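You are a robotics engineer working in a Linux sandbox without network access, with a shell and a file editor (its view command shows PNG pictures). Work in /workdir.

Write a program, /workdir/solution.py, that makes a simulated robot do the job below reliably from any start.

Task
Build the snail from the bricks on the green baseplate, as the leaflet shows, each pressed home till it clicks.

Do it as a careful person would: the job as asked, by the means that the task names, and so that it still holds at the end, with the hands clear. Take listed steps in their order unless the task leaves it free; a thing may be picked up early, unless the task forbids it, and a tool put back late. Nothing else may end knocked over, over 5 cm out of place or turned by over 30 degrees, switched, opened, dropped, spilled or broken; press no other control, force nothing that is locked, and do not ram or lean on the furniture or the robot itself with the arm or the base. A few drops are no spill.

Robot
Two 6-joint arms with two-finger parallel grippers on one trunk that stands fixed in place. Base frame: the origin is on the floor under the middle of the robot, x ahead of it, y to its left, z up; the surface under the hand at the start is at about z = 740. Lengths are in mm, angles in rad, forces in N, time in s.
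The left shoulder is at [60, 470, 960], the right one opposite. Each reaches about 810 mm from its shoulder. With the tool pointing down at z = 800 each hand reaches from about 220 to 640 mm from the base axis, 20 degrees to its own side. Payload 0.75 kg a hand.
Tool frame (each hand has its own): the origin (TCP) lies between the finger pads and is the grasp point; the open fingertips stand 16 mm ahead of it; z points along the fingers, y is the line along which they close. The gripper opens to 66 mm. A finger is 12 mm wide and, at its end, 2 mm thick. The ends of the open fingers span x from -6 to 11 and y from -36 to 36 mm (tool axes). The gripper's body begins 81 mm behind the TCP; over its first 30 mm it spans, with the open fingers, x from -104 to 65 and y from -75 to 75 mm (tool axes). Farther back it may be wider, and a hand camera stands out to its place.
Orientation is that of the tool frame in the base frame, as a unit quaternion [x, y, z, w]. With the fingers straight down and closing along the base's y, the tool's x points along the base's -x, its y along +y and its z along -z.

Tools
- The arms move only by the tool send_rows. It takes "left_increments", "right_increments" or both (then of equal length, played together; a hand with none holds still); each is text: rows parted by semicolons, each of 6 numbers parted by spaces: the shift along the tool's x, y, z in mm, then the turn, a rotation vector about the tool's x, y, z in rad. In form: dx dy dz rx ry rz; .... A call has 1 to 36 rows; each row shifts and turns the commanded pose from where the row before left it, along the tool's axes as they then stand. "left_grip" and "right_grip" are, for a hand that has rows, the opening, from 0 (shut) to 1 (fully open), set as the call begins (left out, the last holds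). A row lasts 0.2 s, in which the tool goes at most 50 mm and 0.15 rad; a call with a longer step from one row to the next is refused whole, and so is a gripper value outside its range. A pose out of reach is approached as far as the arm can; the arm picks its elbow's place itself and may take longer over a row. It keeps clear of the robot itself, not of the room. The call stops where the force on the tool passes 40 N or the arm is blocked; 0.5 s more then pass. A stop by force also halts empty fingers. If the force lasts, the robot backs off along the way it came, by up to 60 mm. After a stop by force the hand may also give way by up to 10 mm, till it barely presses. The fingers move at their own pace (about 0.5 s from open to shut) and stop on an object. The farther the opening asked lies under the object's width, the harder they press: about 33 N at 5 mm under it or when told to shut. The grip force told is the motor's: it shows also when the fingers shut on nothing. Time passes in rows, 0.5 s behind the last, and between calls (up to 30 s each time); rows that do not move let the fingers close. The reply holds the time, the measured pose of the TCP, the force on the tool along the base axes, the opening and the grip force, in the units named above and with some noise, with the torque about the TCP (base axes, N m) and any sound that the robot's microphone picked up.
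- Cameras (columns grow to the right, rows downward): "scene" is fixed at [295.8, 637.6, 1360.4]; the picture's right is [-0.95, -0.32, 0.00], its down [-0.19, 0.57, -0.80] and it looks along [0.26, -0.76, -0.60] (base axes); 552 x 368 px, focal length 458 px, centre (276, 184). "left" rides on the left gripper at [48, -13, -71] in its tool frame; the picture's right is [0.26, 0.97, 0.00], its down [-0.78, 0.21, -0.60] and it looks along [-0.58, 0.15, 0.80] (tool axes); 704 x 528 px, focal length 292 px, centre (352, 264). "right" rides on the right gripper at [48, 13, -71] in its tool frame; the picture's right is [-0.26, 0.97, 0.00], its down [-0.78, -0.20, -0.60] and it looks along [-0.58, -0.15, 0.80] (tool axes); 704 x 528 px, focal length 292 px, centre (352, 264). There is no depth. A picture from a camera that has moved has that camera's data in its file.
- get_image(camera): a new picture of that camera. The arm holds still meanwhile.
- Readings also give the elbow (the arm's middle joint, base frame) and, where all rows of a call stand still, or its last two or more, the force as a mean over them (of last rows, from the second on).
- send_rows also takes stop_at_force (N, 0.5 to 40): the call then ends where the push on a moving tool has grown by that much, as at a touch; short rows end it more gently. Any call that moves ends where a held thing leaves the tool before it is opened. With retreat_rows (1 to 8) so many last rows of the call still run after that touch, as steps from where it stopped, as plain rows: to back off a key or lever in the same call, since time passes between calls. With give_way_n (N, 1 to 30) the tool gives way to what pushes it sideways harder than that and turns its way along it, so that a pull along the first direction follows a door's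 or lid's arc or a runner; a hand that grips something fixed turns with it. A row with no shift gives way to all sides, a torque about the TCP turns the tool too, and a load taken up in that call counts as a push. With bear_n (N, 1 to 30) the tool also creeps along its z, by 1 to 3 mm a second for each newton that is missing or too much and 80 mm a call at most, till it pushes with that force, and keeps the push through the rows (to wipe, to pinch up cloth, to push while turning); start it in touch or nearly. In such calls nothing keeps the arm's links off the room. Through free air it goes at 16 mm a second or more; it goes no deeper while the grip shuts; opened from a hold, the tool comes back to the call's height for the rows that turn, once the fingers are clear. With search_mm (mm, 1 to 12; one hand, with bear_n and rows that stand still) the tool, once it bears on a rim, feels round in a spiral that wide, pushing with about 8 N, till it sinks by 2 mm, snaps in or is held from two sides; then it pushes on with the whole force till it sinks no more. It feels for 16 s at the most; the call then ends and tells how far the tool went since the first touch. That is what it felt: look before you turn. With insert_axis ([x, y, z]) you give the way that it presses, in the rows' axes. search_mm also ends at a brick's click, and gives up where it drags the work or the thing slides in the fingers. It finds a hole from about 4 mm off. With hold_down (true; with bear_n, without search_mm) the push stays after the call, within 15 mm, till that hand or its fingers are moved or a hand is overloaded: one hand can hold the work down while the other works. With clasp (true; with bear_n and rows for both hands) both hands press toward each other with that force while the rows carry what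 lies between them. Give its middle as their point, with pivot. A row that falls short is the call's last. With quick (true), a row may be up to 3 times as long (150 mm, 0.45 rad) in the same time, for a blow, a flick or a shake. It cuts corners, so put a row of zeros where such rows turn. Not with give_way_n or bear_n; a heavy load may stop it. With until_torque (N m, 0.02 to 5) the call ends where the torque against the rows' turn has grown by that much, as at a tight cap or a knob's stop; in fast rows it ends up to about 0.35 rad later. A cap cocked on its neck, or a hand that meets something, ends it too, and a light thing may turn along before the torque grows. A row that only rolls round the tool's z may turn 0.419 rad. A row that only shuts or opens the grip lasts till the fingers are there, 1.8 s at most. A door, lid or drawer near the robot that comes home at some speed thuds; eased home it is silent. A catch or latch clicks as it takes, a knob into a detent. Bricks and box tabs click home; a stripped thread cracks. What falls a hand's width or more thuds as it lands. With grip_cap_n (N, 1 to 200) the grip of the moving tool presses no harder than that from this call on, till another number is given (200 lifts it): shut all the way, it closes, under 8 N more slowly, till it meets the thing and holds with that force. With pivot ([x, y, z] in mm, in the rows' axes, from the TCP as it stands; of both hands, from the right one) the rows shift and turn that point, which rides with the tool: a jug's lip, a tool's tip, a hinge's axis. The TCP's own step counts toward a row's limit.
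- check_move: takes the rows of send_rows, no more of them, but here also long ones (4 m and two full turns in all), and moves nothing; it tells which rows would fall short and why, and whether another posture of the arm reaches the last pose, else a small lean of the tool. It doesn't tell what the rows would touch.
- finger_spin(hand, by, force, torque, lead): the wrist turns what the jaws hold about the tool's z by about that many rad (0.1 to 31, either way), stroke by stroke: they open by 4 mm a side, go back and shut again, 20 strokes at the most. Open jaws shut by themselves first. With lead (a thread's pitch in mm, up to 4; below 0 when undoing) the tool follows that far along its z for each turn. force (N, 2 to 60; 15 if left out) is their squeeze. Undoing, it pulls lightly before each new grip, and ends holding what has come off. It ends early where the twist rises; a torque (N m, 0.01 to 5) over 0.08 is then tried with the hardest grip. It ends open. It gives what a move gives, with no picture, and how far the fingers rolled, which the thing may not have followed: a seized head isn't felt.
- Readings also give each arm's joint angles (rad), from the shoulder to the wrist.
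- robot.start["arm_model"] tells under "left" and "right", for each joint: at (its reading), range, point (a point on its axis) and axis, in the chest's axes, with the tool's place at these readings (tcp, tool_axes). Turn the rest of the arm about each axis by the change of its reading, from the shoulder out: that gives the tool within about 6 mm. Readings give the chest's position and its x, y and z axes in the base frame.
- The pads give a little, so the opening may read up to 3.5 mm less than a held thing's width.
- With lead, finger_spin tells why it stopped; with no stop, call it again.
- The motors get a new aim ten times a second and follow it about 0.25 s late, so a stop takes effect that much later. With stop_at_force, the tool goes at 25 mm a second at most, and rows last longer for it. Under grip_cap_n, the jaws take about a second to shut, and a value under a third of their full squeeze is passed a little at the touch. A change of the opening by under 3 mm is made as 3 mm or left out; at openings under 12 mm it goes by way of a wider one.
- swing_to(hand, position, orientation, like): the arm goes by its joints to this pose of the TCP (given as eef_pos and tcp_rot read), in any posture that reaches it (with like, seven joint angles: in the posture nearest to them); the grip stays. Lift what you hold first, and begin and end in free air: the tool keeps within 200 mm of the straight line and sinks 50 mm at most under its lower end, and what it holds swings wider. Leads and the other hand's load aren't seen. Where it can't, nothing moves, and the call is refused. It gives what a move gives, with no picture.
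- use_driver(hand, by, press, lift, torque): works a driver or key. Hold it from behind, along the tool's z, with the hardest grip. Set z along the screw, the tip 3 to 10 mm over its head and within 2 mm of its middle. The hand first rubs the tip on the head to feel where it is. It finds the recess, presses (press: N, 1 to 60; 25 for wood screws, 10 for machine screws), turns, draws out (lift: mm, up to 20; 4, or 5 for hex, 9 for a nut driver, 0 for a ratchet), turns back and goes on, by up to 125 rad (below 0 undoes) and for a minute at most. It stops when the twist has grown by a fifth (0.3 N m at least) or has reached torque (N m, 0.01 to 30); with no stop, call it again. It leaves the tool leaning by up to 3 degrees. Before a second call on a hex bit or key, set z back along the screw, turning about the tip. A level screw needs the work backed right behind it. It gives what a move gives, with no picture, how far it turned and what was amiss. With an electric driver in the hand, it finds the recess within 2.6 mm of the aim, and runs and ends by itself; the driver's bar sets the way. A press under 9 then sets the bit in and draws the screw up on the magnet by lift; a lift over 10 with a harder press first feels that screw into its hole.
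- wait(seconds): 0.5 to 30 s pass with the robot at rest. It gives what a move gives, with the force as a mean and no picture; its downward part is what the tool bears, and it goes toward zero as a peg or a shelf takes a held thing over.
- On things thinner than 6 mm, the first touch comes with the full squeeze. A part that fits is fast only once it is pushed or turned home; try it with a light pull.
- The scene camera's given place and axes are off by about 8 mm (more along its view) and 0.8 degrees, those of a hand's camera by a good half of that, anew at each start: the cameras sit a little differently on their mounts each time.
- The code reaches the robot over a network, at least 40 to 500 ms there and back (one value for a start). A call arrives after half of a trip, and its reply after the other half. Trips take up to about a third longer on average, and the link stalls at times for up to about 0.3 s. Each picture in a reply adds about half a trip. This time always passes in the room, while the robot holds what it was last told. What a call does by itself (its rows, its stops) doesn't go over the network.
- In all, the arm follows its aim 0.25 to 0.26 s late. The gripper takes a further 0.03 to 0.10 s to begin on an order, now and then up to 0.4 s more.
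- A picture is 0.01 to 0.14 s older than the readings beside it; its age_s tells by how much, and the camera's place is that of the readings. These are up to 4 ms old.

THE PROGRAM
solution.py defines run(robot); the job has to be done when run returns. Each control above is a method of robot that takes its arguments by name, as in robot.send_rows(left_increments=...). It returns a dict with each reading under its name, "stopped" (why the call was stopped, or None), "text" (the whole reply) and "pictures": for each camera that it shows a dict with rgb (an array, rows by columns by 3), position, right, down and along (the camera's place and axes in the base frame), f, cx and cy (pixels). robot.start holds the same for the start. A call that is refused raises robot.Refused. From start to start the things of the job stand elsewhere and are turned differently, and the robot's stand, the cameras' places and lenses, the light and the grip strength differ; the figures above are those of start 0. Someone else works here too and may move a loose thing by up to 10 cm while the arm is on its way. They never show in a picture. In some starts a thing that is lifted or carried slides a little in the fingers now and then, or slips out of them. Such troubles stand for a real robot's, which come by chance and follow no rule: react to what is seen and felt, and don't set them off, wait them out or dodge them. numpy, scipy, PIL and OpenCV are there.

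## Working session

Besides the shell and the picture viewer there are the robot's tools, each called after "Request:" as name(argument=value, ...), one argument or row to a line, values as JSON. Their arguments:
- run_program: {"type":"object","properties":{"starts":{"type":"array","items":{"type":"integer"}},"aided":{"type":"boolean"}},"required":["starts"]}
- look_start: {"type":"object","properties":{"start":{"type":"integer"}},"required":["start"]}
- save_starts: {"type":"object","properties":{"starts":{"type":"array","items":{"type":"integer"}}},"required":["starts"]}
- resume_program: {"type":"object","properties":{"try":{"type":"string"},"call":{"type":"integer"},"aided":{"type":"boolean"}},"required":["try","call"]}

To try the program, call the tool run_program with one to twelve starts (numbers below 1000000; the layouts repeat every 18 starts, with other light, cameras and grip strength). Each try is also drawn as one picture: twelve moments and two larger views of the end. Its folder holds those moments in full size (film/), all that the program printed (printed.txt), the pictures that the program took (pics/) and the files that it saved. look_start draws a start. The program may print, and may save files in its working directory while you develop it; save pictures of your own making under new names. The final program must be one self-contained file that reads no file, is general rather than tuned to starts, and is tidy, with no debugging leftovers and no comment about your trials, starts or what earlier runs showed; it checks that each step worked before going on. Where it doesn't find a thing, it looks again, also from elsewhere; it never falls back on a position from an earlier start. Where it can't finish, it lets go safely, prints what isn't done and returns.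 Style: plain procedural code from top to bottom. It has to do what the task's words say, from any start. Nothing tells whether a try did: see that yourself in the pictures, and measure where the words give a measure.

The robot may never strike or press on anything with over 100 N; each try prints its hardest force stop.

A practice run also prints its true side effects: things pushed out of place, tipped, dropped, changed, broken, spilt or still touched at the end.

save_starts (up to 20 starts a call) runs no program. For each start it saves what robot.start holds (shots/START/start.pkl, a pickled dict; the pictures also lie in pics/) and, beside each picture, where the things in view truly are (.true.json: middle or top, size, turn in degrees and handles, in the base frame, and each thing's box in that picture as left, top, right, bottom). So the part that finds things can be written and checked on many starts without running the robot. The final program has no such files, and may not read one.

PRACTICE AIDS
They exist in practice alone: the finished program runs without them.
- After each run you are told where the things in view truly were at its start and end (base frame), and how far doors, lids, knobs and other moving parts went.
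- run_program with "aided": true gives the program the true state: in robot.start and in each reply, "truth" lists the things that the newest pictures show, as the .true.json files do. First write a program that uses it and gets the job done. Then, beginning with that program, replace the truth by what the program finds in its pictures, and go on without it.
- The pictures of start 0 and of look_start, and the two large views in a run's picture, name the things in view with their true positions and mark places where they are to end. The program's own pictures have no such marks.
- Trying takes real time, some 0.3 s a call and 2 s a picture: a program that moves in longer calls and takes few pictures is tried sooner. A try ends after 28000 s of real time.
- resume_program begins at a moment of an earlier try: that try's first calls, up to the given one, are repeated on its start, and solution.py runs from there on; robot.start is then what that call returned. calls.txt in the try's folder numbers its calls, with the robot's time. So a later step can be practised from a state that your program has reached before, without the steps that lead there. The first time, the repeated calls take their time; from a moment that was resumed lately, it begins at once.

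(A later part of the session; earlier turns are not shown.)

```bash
            note('pick', arm['name'], seen['colour'], seen['shape']['kind'], pose[:3, 3], 'off', gap(expected, pose)[[0, 1, 5]], 'match', seen['match'], 'lean', norm(grasp[:2, 2]), 'cost', option[0])
            if awkwardness(arm, pose @ grasp, width, obstacles(seen)) < option[0] + 40:
                return close_on(arm, seen, pose, grasp, width)
    raise Setback('the brick is not as it was')


def put(arm, pose):
    """Set the held brick down on the table and leave it."""
    held = arm['held']
    goal = pose @ inv(held['place'])
    travel(arm, raised(goal, 40))
    if not holds(arm):
        raise Setback('the brick slipped out')
    glide(arm, raised(goal, 10), step=10)
    glide(arm, raised(goal, -2), step=4, touching=True)
    set_grip(arm, held['width'] + 16)
    arm['held'] = None
    world['loose'].append(dict(held, pose=pose, grade=0))
    glide(arm, within_reach(arm, raised(goal, 45)), step=12)


def free_spots(shape, things):
    """Points of the table with room for a brick and the fingers."""
    spots = grid(np.arange(240, 680, 12), np.arange(-560, 400, 12), [TABLE])[:, :3, 3]
    spots = spots[map_value('room', spots) > shape['radius'] + 14]
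    for other, pose in things:
        spots = spots[distance_to(other, pose, spots) > shape['radius'] + 20]
    return spots


def put_option(arm, brick, grasp, width, spots, suits):
    """The easiest spot that suits and the brick's pose there, with a cost; else None."""
    things, best = obstacles(apart_from=brick), None
    shoulder = arm['point'][SHOULDER]
    reach = norm(spots[:, :2] - shoulder[:2], axis=1) - arm['hand_length'] * norm(grasp[:2, 2])
    spots = spots[(reach > 280) & (reach < 585)]
    costs = 0.05 * norm(spots - brick['pose'][:3, 3], axis=1)
    for spot, cost in sorted(zip(spots, costs), key=lambda pair: pair[1])[:25]:
        for swing in (0, 0.6, -0.6, 1.5, -1.5):
            pose = flat(*spot, outward(arm, spot) + swing - yaw_of(grasp) + np.pi)
            total = cost + awkwardness(arm, pose @ grasp, width, things)
            if total < (best[0] if best else np.inf) and suits(pose):
                best = total, pose
    return best


def shift_brick(brick, spots, suits=lambda pose: True):
    """Carry a brick to one of the spots with either hand. Returns False if there is no way."""
    yaws = {'slope': [0, np.pi], '2x3': [0, np.pi / 2]}.get(brick['shape']['kind'], [0])
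    plans = []
    for arm in (world['right'], world['left']):
        for lean in (0, 0.15, 0.3, 0.45, 0.6):
            for option in grasp_options(arm, brick, yaws, [lean])[:1]:
                if option[0] < min((plan[0] for plan in plans), default=np.inf):
                    target = put_option(arm, brick, *option[2:], spots, suits)
                    if target:
                        plans.append((option[0] + target[0], arm['name'], option, target[1]))
    if not plans:
        return False
    _, name, option, pose = min(plans, key=lambda plan: plan[0])
    arm = call_on(name)
    note('shift', name, brick['colour'], brick['shape']['kind'], brick['pose'][:2, 3], 'to', pose[:2, 3])
    pick(arm, brick, option)
    put(arm, pose)
    return True


def drag(arm, start, end, width):
    """Press the fingertips on something and draw it along the table."""
    travel(arm, raised(start, 40), grip=width)
    glide(arm, raised(start, 12), step=10)
    glide(arm, raised(start, -5), step=4, touching=True)
    glide(arm, raised(end, -5), step=10, touching=True)
    swing_shoulder(arm, 5)
    glide(arm, raised(end, 40), step=10)


def reach_of(name, points):
    return norm(points[..., :2] - world[name]['point'][SHOULDER][:2], axis=-1)


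def draw_nearer(brick):
    """Draw a brick that no hand can grip toward the nearer shoulder, by its top."""
    point = brick['pose'][:3, 3] + [0, 0, brick['shape']['height']]
    arm = call_on(min(('left', 'right'), key=lambda name: reach_of(name, point)))
    yaw = outward(arm, point)
    for lean in (0, 0.2, 0.4, 0.55, 0.7):
        start = pointing(point, yaw, lean) @ flat(0, 0, -TIP - 2)
        if posture(arm, start) is not None and stretch(arm, raised(start, 40)) < 596:
            break
    note('draw nearer', brick['colour'], brick['shape']['kind'], point, lean)
    end = flat(-50 * np.cos(yaw), -50 * np.sin(yaw), 0) @ start
    drag(arm, start, end, 0)
    forget(brick)
    scan(overlook(arm, end[:3, 3], 110))


def bring_in(brick, piece):
    """Do one step toward having a brick where the right hand can build with it."""
    spots = free_spots(brick['shape'], obstacles(apart_from=brick))
    spots = spots[(reach_of('right', spots) < 575) & (reach_of('right', spots) > 300)]
    others = [other for other in world['loose'] if other is not brick]

    def suits(pose):
        things = obstacles(apart_from=brick)
        grasp, width = grasp_on(brick['shape'], hand_yaw(piece))
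        return any(awkwardness(world['right'], alike @ grasp, width, things) < 35
                   for alike in alike_poses(brick['shape'], pose))

    if shift_brick(brick, spots, suits):
        return
    spots = free_spots(brick['shape'], obstacles(apart_from=brick))
    if reach_of('right', brick['pose'][:3, 3]) > 600:
        for other in sorted(others, key=lambda other: reach_of('left', other['pose'][:3, 3])):
            point = other['pose'][:3, 3]
            if reach_of('right', point) < 600 and reach_of('left', point) < 700:
                away = free_spots(other['shape'], obstacles(apart_from=other))
                if shift_brick(other, away[(reach_of('left', away) > 730) & (reach_of('right', away) < 575)]):
                    return
    draw_nearer(brick)


# ---------------------------------------------------------------- the baseplate's place

def easy_to_build_on(base):
    """Whether the right hand reaches all places well, and faces roughly along the snail."""
    reach = reach_of('right', apply(base, np.array([[-80, 0, 0], [64, 0, 0]])))
    askew = wrapped(yaw_of(base) - outward(world['right'], base[:3, 3]))
    return reach.min() > 300 and reach.max() < 575 and abs(askew) < 1.0


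def swept(start, end):
    """The baseplate at poses along its way."""
    way = gap(start, end)
    return [(SHAPES['base'], flat(*(start[:3, 3] + share * way[:3]), yaw_of(start) + share * way[5]))
            for share in np.linspace(0, 1, 9)]


def in_the_way(things):
    return [brick for brick in world['loose']
            if clearance(brick['pose'][None, :3, 3], things) < brick['shape']['radius'] + 6]


def building_place():
    """Where to draw the baseplate to: near, over few bricks, and clear of the hand-over."""
    arm, options = world['right'], []
    handover = free_spots(SHAPES['2x4'], [])
    handover = handover[(reach_of('right', handover) < 575) & (reach_of('left', handover) < 660)]
    for reach in (410, 440, 470):
        for angle in np.arange(0, 1.1, 0.07):
            middle = arm['point'][SHOULDER][:2] + reach * np.array([np.cos(angle), np.sin(angle)])
            for askew in span(0.6, 0.2):
                place = flat(*middle, TABLE, angle + askew)
                start = min(alike_poses(SHAPES['base'], world['base'])[:1 if world['built'] else 2],
                            key=lambda pose: abs(gap(pose, place)[5]))
                way = swept(start, place)
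                room = min(map_value('room', apply(pose, shape['hull'])).min() for shape, pose in way[4:])
                blocked = (distance_to(SHAPES['base'], place, handover) < 56).sum() / max(1, len(handover))
                cost = (50 * len(in_the_way(way)) + 0.3 * norm(gap(start, place)[:2]) + 40 * abs(askew)
                        + 30 * abs(gap(start, place)[5]) + 20 * max(0, 18 - room) + 250 * blocked ** 2)
                options.append((cost, start, place))
    return min(options, key=lambda option: option[0])[1:]


def drag_baseplate(start, end):
    """Draw the baseplate along with the open fingertips between its studs."""
    arm, options = call_on('right'), []
    things = obstacles()
    del things[len(world['loose'])]
    for x in span(80, 16):
        for yaw in np.arange(4) * np.pi / 2:
            for lean in (0, 0.2, 0.4, 0.55):
                if abs(x) + 32 * abs(np.sin(yaw)) > 81:
                    continue
                grip = pointing([x, 0, THIN], yaw, lean) @ flat(0, 0, -TIP - 2)
                cost = awkwardness(arm, start @ grip, 46, things) + 0.6 * abs(x)
                if cost < np.inf and posture(arm, end @ grip) is not None:
                    options.append((cost, grip))
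    if not options:
        raise Setback('the baseplate is out of reach')
    grip = min(options, key=lambda option: option[0])[1]
    note('drag plate', start[:2, 3], np.degrees(yaw_of(start)), 'to', end[:2, 3], np.degrees(yaw_of(end)), 'lean', norm(grip[:2, 2]))
    drag(arm, start @ grip, end @ grip, 62)
    world.update(base=end, heading=yaw_of(end))
    refind_baseplate(arm)


def ready_baseplate():
    """Clear a way for the baseplate and draw it along till it is easy to build on."""
    for _ in range(25):
        for pose in alike_poses(SHAPES['base'], world['base'])[:1 if world['built'] else 2]:
            if easy_to_build_on(pose):
                world.update(base=pose, heading=yaw_of(pose))
                return
        start, end = building_place()
        way = swept(start, end)
        for brick in in_the_way(way):
            spots = free_spots(brick['shape'], obstacles(apart_from=brick) + way)
            handy = (reach_of('right', spots) < 575) & (reach_of('left', spots) > 700)
            if shift_brick(brick, spots[handy]) or shift_brick(brick, spots):
                break
        else:
            drag_baseplate(start, end)
    raise Setback('the baseplate could not be brought within reach')


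# ---------------------------------------------------------------- building

def see_held(arm, view):
    """Measure how the brick sits in the fingers."""
    held, hand = arm['held'], tool(arm)
    if not holds(arm):
        raise Setback('the brick slipped out')
    parts = [(held['shape'], held['place'])]
    slid = seek(view, hand, parts, grid(span(8, 1), [0], span(7, 1), span(0.3, 0.04), axis=1), sigma=2.0)[0]
    parts = [(held['shape'], SAME)]
    pose = fit(view, slid @ held['place'], parts, slack=(2, 0.03), widths=(4, 2.5, 1.5, 1, 0.8))[0]
    held['place'] = inv(hand) @ pose
    held['match'] = rate(view, pose, parts)[0]
    return pose


def see_work(arm, view, others):
    """Measure where the baseplate and what is built on it now are."""
    pose, match = track(view, world['base'], built_parts(), others)
    if match < 0.5:
        found = sight_baseplate(view, others)
        if found is None:
            raise Setback('the baseplate is not where it was')
        pose = found[0]
    world.update(base=pose, match=match)


def misfit(piece, pose):
    """How far the piece's studs are off their places sideways, and how high it stands."""
    place = world['base'] @ piece['place']
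    if piece['shape']['kind'] == 'round':
        x, y, z = apply(inv(place), pose[:3, 3])
        return np.hypot(x, y), z
    shape = piece['shape']
    feet = grid([8 - shape['a'], shape['a'] - 8], [-8, 8])[:, :3, 3]
    off = apply(inv(place) @ pose, feet) - feet
    return norm(off[:, :2], axis=1).max(), off[:, 2].mean()


def check_hand_and_work(arm, piece):
    view = look(arm)
    pose = see_held(arm, view)
    see_work(arm, view, [(piece['shape'], pose)])
    note_work(arm, view, piece, pose)
    return misfit(piece, pose)


def seat(arm, piece):
    """Set the held brick on its studs, trying till it sinks onto their rims."""
    before = world['built'][-1]['place'] if world['built'] else SAME
    away = piece['place'][:3, 3] - before[:3, 3]
    away = away / norm(away) if abs(away[2]) < 1 else np.zeros(3)

    def goal(height, back=0.0):
        place = flat(*(back * away[:2]), height) @ piece['place']
        pose = world['base'] @ place @ inv(arm['held']['place'])
        if piece['shape']['kind'] == 'round':
            return pose
        return pose

    def come_down():
        glide(arm, goal(26, 4), step=10)
        landing, jacobian = forward(arm, posture(arm, goal(STUD_HEIGHT, 0.5)) + arm['error'])
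        rise = 5 * jacobian[:, SHOULDER] / jacobian[2, SHOULDER]
        glide(arm, frame(turn(rise[3:]) @ landing[:3, :3], landing[:3, 3] + rise[:3]), step=4)

    travel(arm, goal(45))
    anchor(arm)
    check_hand_and_work(arm, piece)
    if not all(posture(arm, goal(height)) is not None for height in (0, 45)):
        raise Setback('the baseplate has been moved out of reach')
    come_down()
    for _ in range(16):
        check_hand_and_work(arm, piece)
        height, miss = landing_miss(arm, goal(STUD_HEIGHT))
        if not 1.5 < height < 9 or norm(miss[:2]) > 3.5 or norm(miss[3:]) > 0.035:
            note('again', height, miss[:2], np.degrees(miss[3:]))
            come_down()
            continue
        nudge(arm, goal(STUD_HEIGHT), piece['shape']['radius'])
        swing_shoulder(arm, -landing_miss(arm, goal(STUD_HEIGHT))[0], force=6)
        sideways, height = check_hand_and_work(arm, piece)
        note('landed', sideways, height)
        if (sideways < 0.65 and height < 4.6) or (sideways < 1.0 and height < 3.8) or world['clicked']:
            return
        swing_shoulder(arm, 5)
    raise Setback('the brick did not go onto its studs')


def pressing_pose(piece):
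    """The fingertips on the middle of those of a piece's studs that have studs under them."""
    shape = piece['shape']
    under = np.vstack([apply(place, part['studs']) for part, place in built_parts()])
    feet = apply(piece['place'], shape['studs'] * [1, 1, 0])
    borne = norm(feet[:, None] - under, axis=2).min(1) < 1
    middle = shape['studs'][borne].mean(0) + [0, 0, STUD_HEIGHT + TIP]
    return world['base'] @ piece['place'] @ pointing(middle, hand_yaw(piece))


def inspect(arm, piece):
    """Look at a piece that was left on its place. Returns its pose, or None if it is gone."""
    glide(arm, raised(pressing_pose(piece), 30), step=10)
    view, parts = look(arm), [(piece['shape'], SAME)]
    see_work(arm, view, [(piece['shape'], world['base'] @ piece['place'])])
    others = [(shape, world['base'] @ place) for shape, place in built_parts()]
    near = grid(span(7, 1), span(7, 1), [0, 2, 4], span(0.16, 0.04))
    pose = seek(view, world['base'] @ piece['place'], parts, near, others)[0]
    pose = fit(view, pose, parts, others, slack=(2, 0.02))[0]
    note_work(arm, view, piece, pose, others)
    return pose if rate(view, pose, parts, others)[0] > 0.45 else None


def press(arm, piece):
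    """Press on a piece with the fingertips, harder and harder till it clicks."""
    top, studs = pressing_pose(piece), len(piece['shape']['studs'])
    glide(arm, raised(top, 20), step=10, grip=14 if studs > 1 else 0)
    glide(arm, raised(top, 6), step=4)
    swing_shoulder(arm, top[2, 3] - tool(arm)[2, 3] + 1, force=3)
    resting, free = arm['aim'].copy(), True
    for force in range(min(6 + 2 * studs, 18), 42, 4):
        if world['clicked'] or not free or tool(arm)[2, 3] < top[2, 3] - 9:
            break
        free = bear(arm, resting, force)
    note('pressed', force, world['clicked'], gap(top, tool(arm))[:3])
    if free:
        bear(arm, resting, 0)
    swing_shoulder(arm, 6)
    set_grip(arm, 50)


def fix(arm, piece):
    """Fit the held brick in its place and see that it is home."""
    world['clicked'] = False
    for _ in range(4):
        seat(arm, piece)
        brick = arm['held']
        set_grip(arm, brick['width'] + 12)
        arm['held'] = None
        pose = inspect(arm, piece)
        for _ in range(2):
            if pose is not None and not world['clicked'] and misfit(piece, pose)[0] < 1.6:
                press(arm, piece)
                pose = inspect(arm, piece)
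        if pose is None:
            break
        sideways, height = misfit(piece, pose)
        if sideways < 2.5 and height < (2.5 if world['clicked'] else 1.2):
            return
        world['clicked'] = False
        close_on(arm, brick, pose, *grasp_on(piece['shape'], hand_yaw(piece)))
    raise Setback('the brick is not home')


def recover():
    """After a setback: put down what is held, lift the hands and look about."""
    for arm in (world['right'], world['left']):
        if holds(arm):
            held = dict(arm['held'], pose=tool(arm) @ arm['held']['place'])
            grasp = inv(held['place'])
            target = put_option(arm, held, grasp, held['width'], free_spots(held['shape'], obstacles()),
                                lambda pose: True)
            if target:
                put(arm, target[1])
        elif not arm['parked']:
            arm['held'] = None
            set_grip(arm, min(66, arm['width'] + 16))
            scan(overlook(arm, tool(arm)[:3, 3], 130))


def add_piece(piece):
    """Find a brick for the piece and build it in. Returns whether that was done."""
    vantages, troubled = [(450, 180, 0), (390, 140, -0.5), (500, 150, 0.4)], False
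    for _ in range(16):
        try:
            if troubled:
                troubled = False
                recover()
            if 'room' not in world:
                survey(*vantages.pop(0))
            ready_baseplate()
            if not world['tuned']:
                views = calibrate_on_baseplate(call_on('right'), [], [(160, 0), (110, -1.3), (110, -0.4), (110, 0.6), (110, 1.5)])
                for view in views:
                    scan(placed_view(world['right'], view))
                world['tuned'] = True
            bricks = [brick for brick in world['loose'] if same_sort(brick, piece)]
            if not bricks:
                if not vantages:
                    return False
                survey(*vantages.pop(0))
                continue
            bricks.sort(key=lambda brick: reach_of('right', brick['pose'][:3, 3]))
            for brick in bricks:
                option = building_grasp(brick, piece)
                if option:
                    arm = call_on('right')
                    pick(arm, brick, option)
                    fix(arm, piece)
                    return True
            bring_in(bricks[0], piece)
        except (Setback, world['robot'].Refused) as setback:
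            note('SETBACK', setback)
            troubled = True
    return False


def run(robot):
    world.clear()
    world.update(robot=robot, base=None, heading=0.0, loose=[], built=[], tuned=False,
                 bare=np.zeros(MAP_SIZE[::-1], bool))
    for name in ('left', 'right'):
        world[name] = make_arm(robot.start, name)
        anchor(world[name])
    for piece in PIECES:
        note('=== PIECE', len(world['built']), piece['colour'], piece['shape']['kind'])
        if not add_piece(piece):
            break
        world['built'].append(piece)
    for name in ('right', 'left'):
        park(world[name])
    for piece in PIECES[len(world['built']):]:
        print('Not built in:', piece['colour'], piece['shape']['kind'])
E
cat > dbg.py <<'E'


# ---- development only
import time as _time
_D = dict(t=0.0, n=0, calls=0, t0=_time.time())
def _fmt(a):
    if isinstance(a, (float, np.floating)): return '%.2f' % a
    if isinstance(a, np.ndarray): return '[' + ' '.join('%.1f' % v for v in a.ravel()) + ']'
    return str(a)
def note(*a): print('%6.0f c%d' % (_D['t'], _D['calls']), *map(_fmt, a), file=open('out.txt', 'a'))
def note_reply(arm, r):
    _D['t'] = r['time_s']; _D['calls'] += 1; _D['reply'] = r
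    extra = [l for l in r.get('text', '').split('\n') if l and not l.startswith(('left_', 'right_', 'time_s', 'chest', 'stops so far', 'truth')) and 'joints allow' not in l]
    if _D['calls'] > 2 and (extra or r.get('stopped')): note('   >>', str(extra)[:260])
def _show(T): return np.r_[T[:3, 3], Rotation.from_matrix(T[:3, :3]).as_euler('xyz', degrees=True)]
def _draw(view, items, name):
    s = 1.5; img = cv2.resize(view['rgb'][..., ::-1], None, fx=s, fy=s, interpolation=cv2.INTER_CUBIC)
    for pose, parts, others, col in items:
        P, _ = visible_edges(view, pose, parts, others)
        for u, v in project(view, apply(inv(view['pose']) @ pose, P)):
            cv2.circle(img, (int(((u+.5)*s-.5)*16), int(((v+.5)*s-.5)*16)), 10, col, -1, cv2.LINE_AA, 4)
    cv2.imwrite('d_%03d_%s.jpg' % (_D['n'], name), img, [1, 80]); _D['n'] += 1
def note_work(arm, view, piece, pose, others=()):
    m = rate(view, pose, [(piece['shape'], SAME)], others)[0]
    held = _show(frame(np.diag([-1, 1, -1])) @ arm['held']['place'])[[0, 1, 2, 4]] if arm['held'] else 'left'
    note('   d%d rel' % _D['n'], _show(inv(world['base'] @ piece['place']) @ pose), 'base', _show(world['base'])[[0, 1, 2, 5]], 'held', held, world['match'], m)
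    _draw(view, [(world['base'], built_parts(), [(piece['shape'], pose)], (255, 0, 255)), (pose, [(piece['shape'], SAME)], others, (255, 255, 0))], 'p%d' % len(world['built']))
def note_loose():
    note('loose', len(world['loose']), '; '.join('%s %s %.0f,%.0f' % (b['colour'], b['shape']['kind'], *b['pose'][:2, 3]) for b in sorted(world['loose'], key=lambda b: b['colour'])), 'base', _show(world['base'])[[0, 1, 5]])
def note_map():
    im = np.dstack([world['bare']*120, world['room'].clip(0, 60)*4, world['beyond'].clip(0, 60)*4]).astype(np.uint8)
    im = cv2.resize(im, None, fx=3, fy=3, interpolation=cv2.INTER_NEAREST)
    for shape, pose in obstacles():
        cv2.polylines(im, [cv2.convexHull(((apply(pose, shape['hull'])[:, :2]-MAP_CORNER[:2])/MAP_CELL*3+1).astype(np.int32))], True, (255, 255, 255))
    cv2.imwrite('map.png', im)
E
cat > make.sh <<'E'
#!/bin/bash
cd /workdir
if [ "$1" = final ]; then cat p1_model.py p2_sight.py p3_arm.py p4_job.py | grep -v -E '^\s*note(_[a-z]+)?\(' > solution.py
else cat p1_model.py p2_sight.py p3_arm.py p4_job.py dbg.py $2 > solution.py; fi
python -c "import solution" && wc -l solution.py
E
chmod +x make.sh; sed -i 's/note_down/write_down/g' p4_job.py; ./make.sh dev; python - <<'E'
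import pickle, numpy as np, solution as S, time
st=pickle.load(open('shots/1/start.pkl','rb'))
a=S.make_arm(st,'right'); b=S.make_arm(st,'left')
for arm in (a,b):
  for yaw in (0,1,-2.5,2.9):
    t=time.time(); print(S.posture(arm,S.pointing([450,200*arm['side'],770],yaw,0.2)), time.time()-t)
for d in (590,595,598,600):
    print(d,S.posture(a,S.pointing([60+d,-470,760],0)))
E
```

```text
1654 solution.py
[ 0.65595142  0.61842797  1.70036322 -0.19479674  0.67333632  0.79868265] 0.0008745193481445312
[ 0.57021943  0.60819899  1.72095007  0.13939252  0.63542171 -0.53536449] 0.0008757114410400391
None 0.0006682872772216797
[ 0.54586197  0.77399828  1.3875186   0.15606363  1.12622758 -2.43236806] 0.0006184577941894531
[ 0.65676415  0.61914406  1.69934653 -0.1947952   0.67401247  0.79917992] 0.0012440681457519531
[ 0.68868064  0.70745379  1.52169013 -0.24385753  0.95064357  1.83372836] 0.0018453598022460938
[ 0.52899704  0.73725737  1.46166223  0.21404957  1.03159397 -2.09029655] 0.0018279552459716797
[ 0.57828288  0.80458864  1.32616926  0.07021985  1.20015202 -2.83747043] 0.0012831687927246094
590 [-4.12924994e-04  1.14982599e+00  6.51306619e-01  2.35768142e-06
  1.34110476e+00 -1.10464016e-03]
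595 None
598 None
600 None
```

```bash
cd /workdir && cat make.sh && wc -l p*.py dbg.py
```

```text
#!/bin/bash
cd /workdir
if [ "$1" = final ]; then cat p1_model.py p2_sight.py p3_arm.py p4_job.py | grep -v -E '^\s*note(_[a-z]+)?\(' > solution.py
else cat p1_model.py p2_sight.py p3_arm.py p4_job.py dbg.py $2 > solution.py; fi
python -c "import solution" && wc -l solution.py
  275 p1_model.py
  368 p2_sight.py
  259 p3_arm.py
  717 p4_job.py
   26 prep.py
   35 dbg.py
 1680 total
```

```bash
cd /workdir && cat p1_model.py && cat dbg.py
```

```text
"""Build the brick snail on the green baseplate.

Both hand cameras survey the table. The right hand draws the baseplate to where it
reaches all of it, and builds; the left hand passes it the bricks that lie too far.
Bricks are found by fitting their edges in the pictures. Each is set on its studs,
looked at, pressed till it clicks and looked at again.

Poses are 4 x 4 matrices; lengths are in mm, angles in rad and forces in N.
"""
import cv2
import numpy as np
from numpy.linalg import inv, norm
from scipy.optimize import least_squares
from scipy.spatial.transform import Rotation

# ---------------------------------------------------------------- the job

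TABLE = 740.0
PITCH, BRICK, THIN, PLAY = 16.0, 19.2, 6.4, 0.25
STUD_RADIUS, STUD_BORE, STUD_HEIGHT = 4.53, 3.0, 4.12
ROUND_RADIUS, SLOPE_LIP = 7.0, 7.0

# Studs along, studs across and height.
SIZES = {
    'base': (12, 6, THIN), '2x4': (4, 2, BRICK), '2x3': (3, 2, BRICK),
    '2x2': (2, 2, BRICK), 'slope': (2, 2, BRICK), 'plate': (2, 2, THIN),
    'round': (1, 1, BRICK),
}

# The leaflet's order: colour, kind, the column and row of the piece's middle, its
# height over the baseplate, and whether it is turned round to slope to the tail.
LEAFLET = [
    ('yellow', 'slope', 0.5, 2.5, 0, True),
    ('yellow', '2x4', 3.5, 2.5, 0, False),
    ('yellow', '2x4', 7.5, 2.5, 0, False),
    ('red', '2x3', 2, 2.5, BRICK, False),
    ('red', '2x3', 5, 2.5, BRICK, False),
    ('yellow', '2x2', 8.5, 2.5, BRICK, False),
    ('red', '2x2', 1.5, 2.5, 2 * BRICK, False),
    ('white', '2x2', 3.5, 2.5, 2 * BRICK, False),
    ('blue', '2x2', 5.5, 2.5, 2 * BRICK, False),
    ('yellow', '2x3', 9, 2.5, 2 * BRICK, False),
    ('red', 'slope', 1.5, 2.5, 3 * BRICK, True),
    ('blue', '2x2', 3.5, 2.5, 3 * BRICK, False),
    ('blue', 'slope', 5.5, 2.5, 3 * BRICK, False),
    ('blue', 'plate', 3.5, 2.5, 4 * BRICK, False),
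    ('yellow', 'plate', 9.5, 2.5, 3 * BRICK, False),
    ('black', 'round', 9, 2, 3 * BRICK + THIN, False),
    ('black', 'round', 9, 3, 3 * BRICK + THIN, False),
]

# ---------------------------------------------------------------- the hand

TIP = 16.0
FINGER_CORNERS = np.array([[7, -34.4, TIP], [7, 34.4, TIP]])
# Sections of a finger in tool axes: z, x from, x to, thickness.
FINGER = np.array([[TIP, -6, 7, 3], [-39, -14, 18, 25], [-54, -16, 31, 36], [-75, -20, 31, 40]])
# What a joint's aim leads it by at rest, and what friction adds either way.
SAG = np.array([0.7, -25, -8, 0, 6, 2]) / 1000
FRICTION = np.array([2.8, 19, 6, 2.7, 4.3, 2.8]) / 1000
# Stiffness of the shoulder and the elbow, in N mm per rad.
SHOULDER_STIFFNESS, ELBOW_STIFFNESS = 220e3, 315e3

# All that is known of the robot and the table.
world = {}


class Setback(Exception):
    """A step did not work; the job is taken up again from what is then seen."""


# ---------------------------------------------------------------- poses

SAME = np.eye(4)


def frame(rotation=SAME[:3, :3], position=(0, 0, 0)):
    pose = np.eye(4)
    pose[:3, :3] = rotation
    pose[:3, 3] = position
    return pose


def turn(vector):
    return Rotation.from_rotvec(vector).as_matrix()


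def flat(x, y, z, yaw=0.0):
    return frame(turn([0, 0, yaw]), [x, y, z])


def moved(step):
    """The pose made of a shift and a rotation vector."""
    return frame(turn(step[3:]), step[:3])


def step_of(pose):
    return np.r_[pose[:3, 3], Rotation.from_matrix(pose[:3, :3]).as_rotvec()]


def gap(start, end):
    """Shift and rotation vector from one pose to another, in base axes."""
    return step_of(frame(end[:3, :3] @ start[:3, :3].T, end[:3, 3] - start[:3, 3]))


def apply(pose, points):
    return points @ pose[:3, :3].T + pose[:3, 3]


def raised(pose, height):
    return flat(0, 0, height) @ pose


def yaw_of(pose):
    return np.arctan2(pose[1, 0], pose[0, 0])


def wrapped(angle):
    return (angle + np.pi) % (2 * np.pi) - np.pi


def pointing(position, yaw, lean=0.0):
    """A tool that points down, or forward by lean, with its camera facing along yaw."""
    return frame(turn([0, 0, yaw]) @ turn([0, -lean, 0]) @ np.diag([-1, 1, -1]), position)


def span(reach, step):
    count = round(reach / step)
    return np.arange(-count, count + 1) * step


def grid(xs, ys, zs=(0,), angles=(0,), axis=2):
    """All combinations of these shifts and of turns about one axis, as poses."""
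    x, y, z, angle = (values.ravel() for values in np.meshgrid(xs, ys, zs, angles))
    poses = np.tile(SAME, (len(x), 1, 1))
    i, j = (axis + 1) % 3, (axis + 2) % 3
    poses[:, i, i] = poses[:, j, j] = np.cos(angle)
    poses[:, j, i], poses[:, i, j] = np.sin(angle), -np.sin(angle)
    poses[:, :3, 3] = np.c_[x, y, z]
    return poses


# ---------------------------------------------------------------- shapes

def rings(centres, radius, count):
    """Points on level circles, with their tangents and outward directions."""
    angle = (np.arange(count) + 0.5) * 2 * np.pi / count
    outward = np.tile(np.c_[np.cos(angle), np.sin(angle), 0 * angle], (len(centres), 1))
    points = np.repeat(centres, count, axis=0) + radius * outward
    return points, np.cross([0, 0, 1], outward), outward


def make_shape(kind):
    """Faces, edges and studs of a piece, from the middle of its underside."""
    columns, rows, height = SIZES[kind]
    a, b = columns * PITCH / 2 - PLAY, rows * PITCH / 2 - PLAY
    if kind == 'round':
        a = b = ROUND_RADIUS
    studs = np.array([[(i - (columns - 1) / 2) * PITCH, (j - (rows - 1) / 2) * PITCH, height]
                      for i in range(1 if kind == 'slope' else columns) for j in range(rows)])
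    front = [(a, 0, SLOPE_LIP), (0, 0, height)] if kind == 'slope' else [(a, 0, height)]
    profile = np.array([(-a, 0, 0), (a, 0, 0), *front, (-a, 0, height)])
    following = np.roll(profile, -1, axis=0)
    normals = np.cross([0, 1, 0], following - profile)
    normals /= norm(normals, axis=1)[:, None]
    planes = np.r_[np.c_[normals, (normals * profile).sum(1)], [[0, 1, 0, b], [0, -1, 0, b]]]
    side, count, edges = np.array([0, b, 0]), len(profile), []
    for i, (here, there) in enumerate(zip(profile, following)):
        edges += [(here - side, here + side, i, (i - 1) % count),
                  (here + side, there + side, i, count),
                  (here - side, there - side, i, count + 1)]
    corners = np.r_[profile + side, profile - side]
    if kind == 'round':
        corners = rings(np.array([[0, 0, 0], [0, 0, height]]), a, 12)[0]
    hull = np.r_[corners, rings(studs + [0, 0, STUD_HEIGHT], STUD_RADIUS, 8)[0]]
    alike = {'slope': 1, 'round': 12}.get(kind, 4 if a == b else 2)
    return dict(kind=kind, a=a, b=b, height=height, top=height + STUD_HEIGHT, studs=studs,
                planes=planes, edges=edges, hull=hull, alike=alike,
                radius=norm(corners[:, :2], axis=1).max())


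SHAPES = {kind: make_shape(kind) for kind in SIZES}
PIECES = [dict(colour=colour, shape=SHAPES[kind],
               place=flat((column - 5.5) * PITCH, (row - 2.5) * PITCH, THIN + level, np.pi * back))
          for colour, kind, column, row, level, back in LEAFLET]


def alike_poses(shape, pose):
    """The poses in which a piece looks the same."""
    return [pose @ flat(0, 0, 0, 2 * np.pi * k / shape['alike']) for k in range(shape['alike'])]


def distance_to(shape, pose, points):
    """From each point to the box round a piece; below zero inside it."""
    middle = np.array([0, 0, shape['top'] / 2])
    beyond = np.abs(apply(inv(pose), points) - middle) - [shape['a'], shape['b'], middle[2]]
    return norm(beyond.clip(0), axis=1) + beyond.max(1).clip(None, 0)


def outline(shape, eye):
    """Points on the edges that face the eye, and the edges' directions."""
    points, tangents = [], []

    def add_line(start, end):
        length = norm(end - start)
        count = max(2, int(length / 2))
        points.append(start + np.outer((np.arange(count) + 0.5) / count, end - start))
        tangents.append(np.tile((end - start) / length, (count, 1)))

    def add_rings(centres, radius, count, near_half=False):
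        point, tangent, outward = rings(centres, radius, count)
        keep = ((eye - point) * outward).sum(1) > (0 if near_half else -np.inf)
        points.append(point[keep])
        tangents.append(tangent[keep])

    if shape['kind'] == 'round':
        add_rings(shape['studs'], ROUND_RADIUS, 32)
        add_rings(np.zeros((1, 3)), ROUND_RADIUS, 32, near_half=True)
        spread = np.arccos(min(1, ROUND_RADIUS / norm(eye[:2])))
        for angle in np.arctan2(eye[1], eye[0]) + np.array([-spread, spread]):
            foot = ROUND_RADIUS * np.array([np.cos(angle), np.sin(angle), 0])
            add_line(foot, foot + [0, 0, shape['height']])
    else:
        facing = shape['planes'][:, :3] @ eye > shape['planes'][:, 3]
        for start, end, i, j in shape['edges']:
            if facing[i] or facing[j]:
                add_line(start, end)
    for radius in (STUD_RADIUS, STUD_BORE):
        add_rings(shape['studs'] + [0, 0, STUD_HEIGHT], radius, 16)
    add_rings(shape['studs'], STUD_RADIUS, 16, near_half=True)
    return np.vstack(points), np.vstack(tangents)


def cylinders_hide(feet, radius, height, points, rays):
    offset, rays = points[:, None] - feet, rays[:, None]
    a = (rays[..., :2] ** 2).sum(-1) + 1e-9
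    b = (offset[..., :2] * rays[..., :2]).sum(-1)
    root = np.sqrt((b * b - a * ((offset[..., :2] ** 2).sum(-1) - (radius - 0.05) ** 2)).clip(0))
    low, high = -offset[..., 2] / rays[..., 2], (height - 0.05 - offset[..., 2]) / rays[..., 2]
    enter = np.maximum((-b - root) / a, np.minimum(low, high)).clip(0)
    leave = np.minimum((-b + root) / a, np.maximum(low, high)).clip(None, 1)
    return (leave > enter).any(1)


def hides(shape, points, eye):
    """Which of the points the piece hides from the eye; all in the piece's axes."""
    rays = eye - points
    if shape['kind'] == 'round':
        hidden = cylinders_hide(np.zeros((1, 3)), ROUND_RADIUS, shape['height'], points, rays)
    else:
        normals = shape['planes'][:, :3].T
        rate = rays @ normals
        crossing = (shape['planes'][:, 3] - 0.05 - points @ normals) / (rate + 1e-9)
        enter = np.where(rate < 0, crossing, 0).max(1).clip(0)
        hidden = enter < np.where(rate >= 0, crossing, 1).min(1).clip(None, 1)
    return hidden | cylinders_hide(shape['studs'], STUD_RADIUS, STUD_HEIGHT, points, rays)


def finger_section(section, width, side):
    z, back, front, thickness = section
    return [[x, side * (width / 2 + y), z] for x in (back, (back + front) / 2, front)
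            for y in (0, thickness)]


def hand_points(width):
    """Points on the fingers, the camera and the gripper's body, in tool axes."""
    points = []
    for z in (TIP, 10, 4, -3, -10, -20, -30, -42, -54, -68):
        section = [np.interp(-z, -FINGER[:, 0], column) for column in FINGER.T]
        points += finger_section(section, width, 1) + finger_section(section, width, -1)
    camera = grid([30, 50, 72], span(36, 18), [-60])[:, :3, 3]
    body = grid(np.linspace(-104, 65, 9), span(75, 25), [-81])[:, :3, 3]
    return np.r_[points, camera, body]




# ---- development only
import time as _time
_D = dict(t=0.0, n=0, calls=0, t0=_time.time())
def _fmt(a):
    if isinstance(a, (float, np.floating)): return '%.2f' % a
    if isinstance(a, np.ndarray): return '[' + ' '.join('%.1f' % v for v in a.ravel()) + ']'
    return str(a)
def note(*a): print('%6.0f c%d' % (_D['t'], _D['calls']), *map(_fmt, a), file=open('out.txt', 'a'))
def note_reply(arm, r):
    _D['t'] = r['time_s']; _D['calls'] += 1; _D['reply'] = r
    extra = [l for l in r.get('text', '').split('\n') if l and not l.startswith(('left_', 'right_', 'time_s', 'chest', 'stops so far', 'truth')) and 'joints allow' not in l]
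    if _D['calls'] > 2 and (extra or r.get('stopped')): note('   >>', str(extra)[:260])
def _show(T): return np.r_[T[:3, 3], Rotation.from_matrix(T[:3, :3]).as_euler('xyz', degrees=True)]
def _draw(view, items, name):
    s = 1.5; img = cv2.resize(view['rgb'][..., ::-1], None, fx=s, fy=s, interpolation=cv2.INTER_CUBIC)
    for pose, parts, others, col in items:
        P, _ = visible_edges(view, pose, parts, others)
        for u, v in project(view, apply(inv(view['pose']) @ pose, P)):
            cv2.circle(img, (int(((u+.5)*s-.5)*16), int(((v+.5)*s-.5)*16)), 10, col, -1, cv2.LINE_AA, 4)
    cv2.imwrite('d_%03d_%s.jpg' % (_D['n'], name), img, [1, 80]); _D['n'] += 1
def note_work(arm, view, piece, pose, others=()):
    m = rate(view, pose, [(piece['shape'], SAME)], others)[0]
    held = _show(frame(np.diag([-1, 1, -1])) @ arm['held']['place'])[[0, 1, 2, 4]] if arm['held'] else 'left'
    note('   d%d rel' % _D['n'], _show(inv(world['base'] @ piece['place']) @ pose), 'base', _show(world['base'])[[0, 1, 2, 5]], 'held', held, world['match'], m)
    _draw(view, [(world['base'], built_parts(), [(piece['shape'], pose)], (255, 0, 255)), (pose, [(piece['shape'], SAME)], others, (255, 255, 0))], 'p%d' % len(world['built']))
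def note_loose():
    note('loose', len(world['loose']), '; '.join('%s %s %.0f,%.0f' % (b['colour'], b['shape']['kind'], *b['pose'][:2, 3]) for b in sorted(world['loose'], key=lambda b: b['colour'])), 'base', _show(world['base'])[[0, 1, 5]])
def note_map():
    im = np.dstack([world['bare']*120, world['room'].clip(0, 60)*4, world['beyond'].clip(0, 60)*4]).astype(np.uint8)
    im = cv2.resize(im, None, fx=3, fy=3, interpolation=cv2.INTER_NEAREST)
    for shape, pose in obstacles():
        cv2.polylines(im, [cv2.convexHull(((apply(pose, shape['hull'])[:, :2]-MAP_CORNER[:2])/MAP_CELL*3+1).astype(np.int32))], True, (255, 255, 255))
    cv2.imwrite('map.png', im)
```

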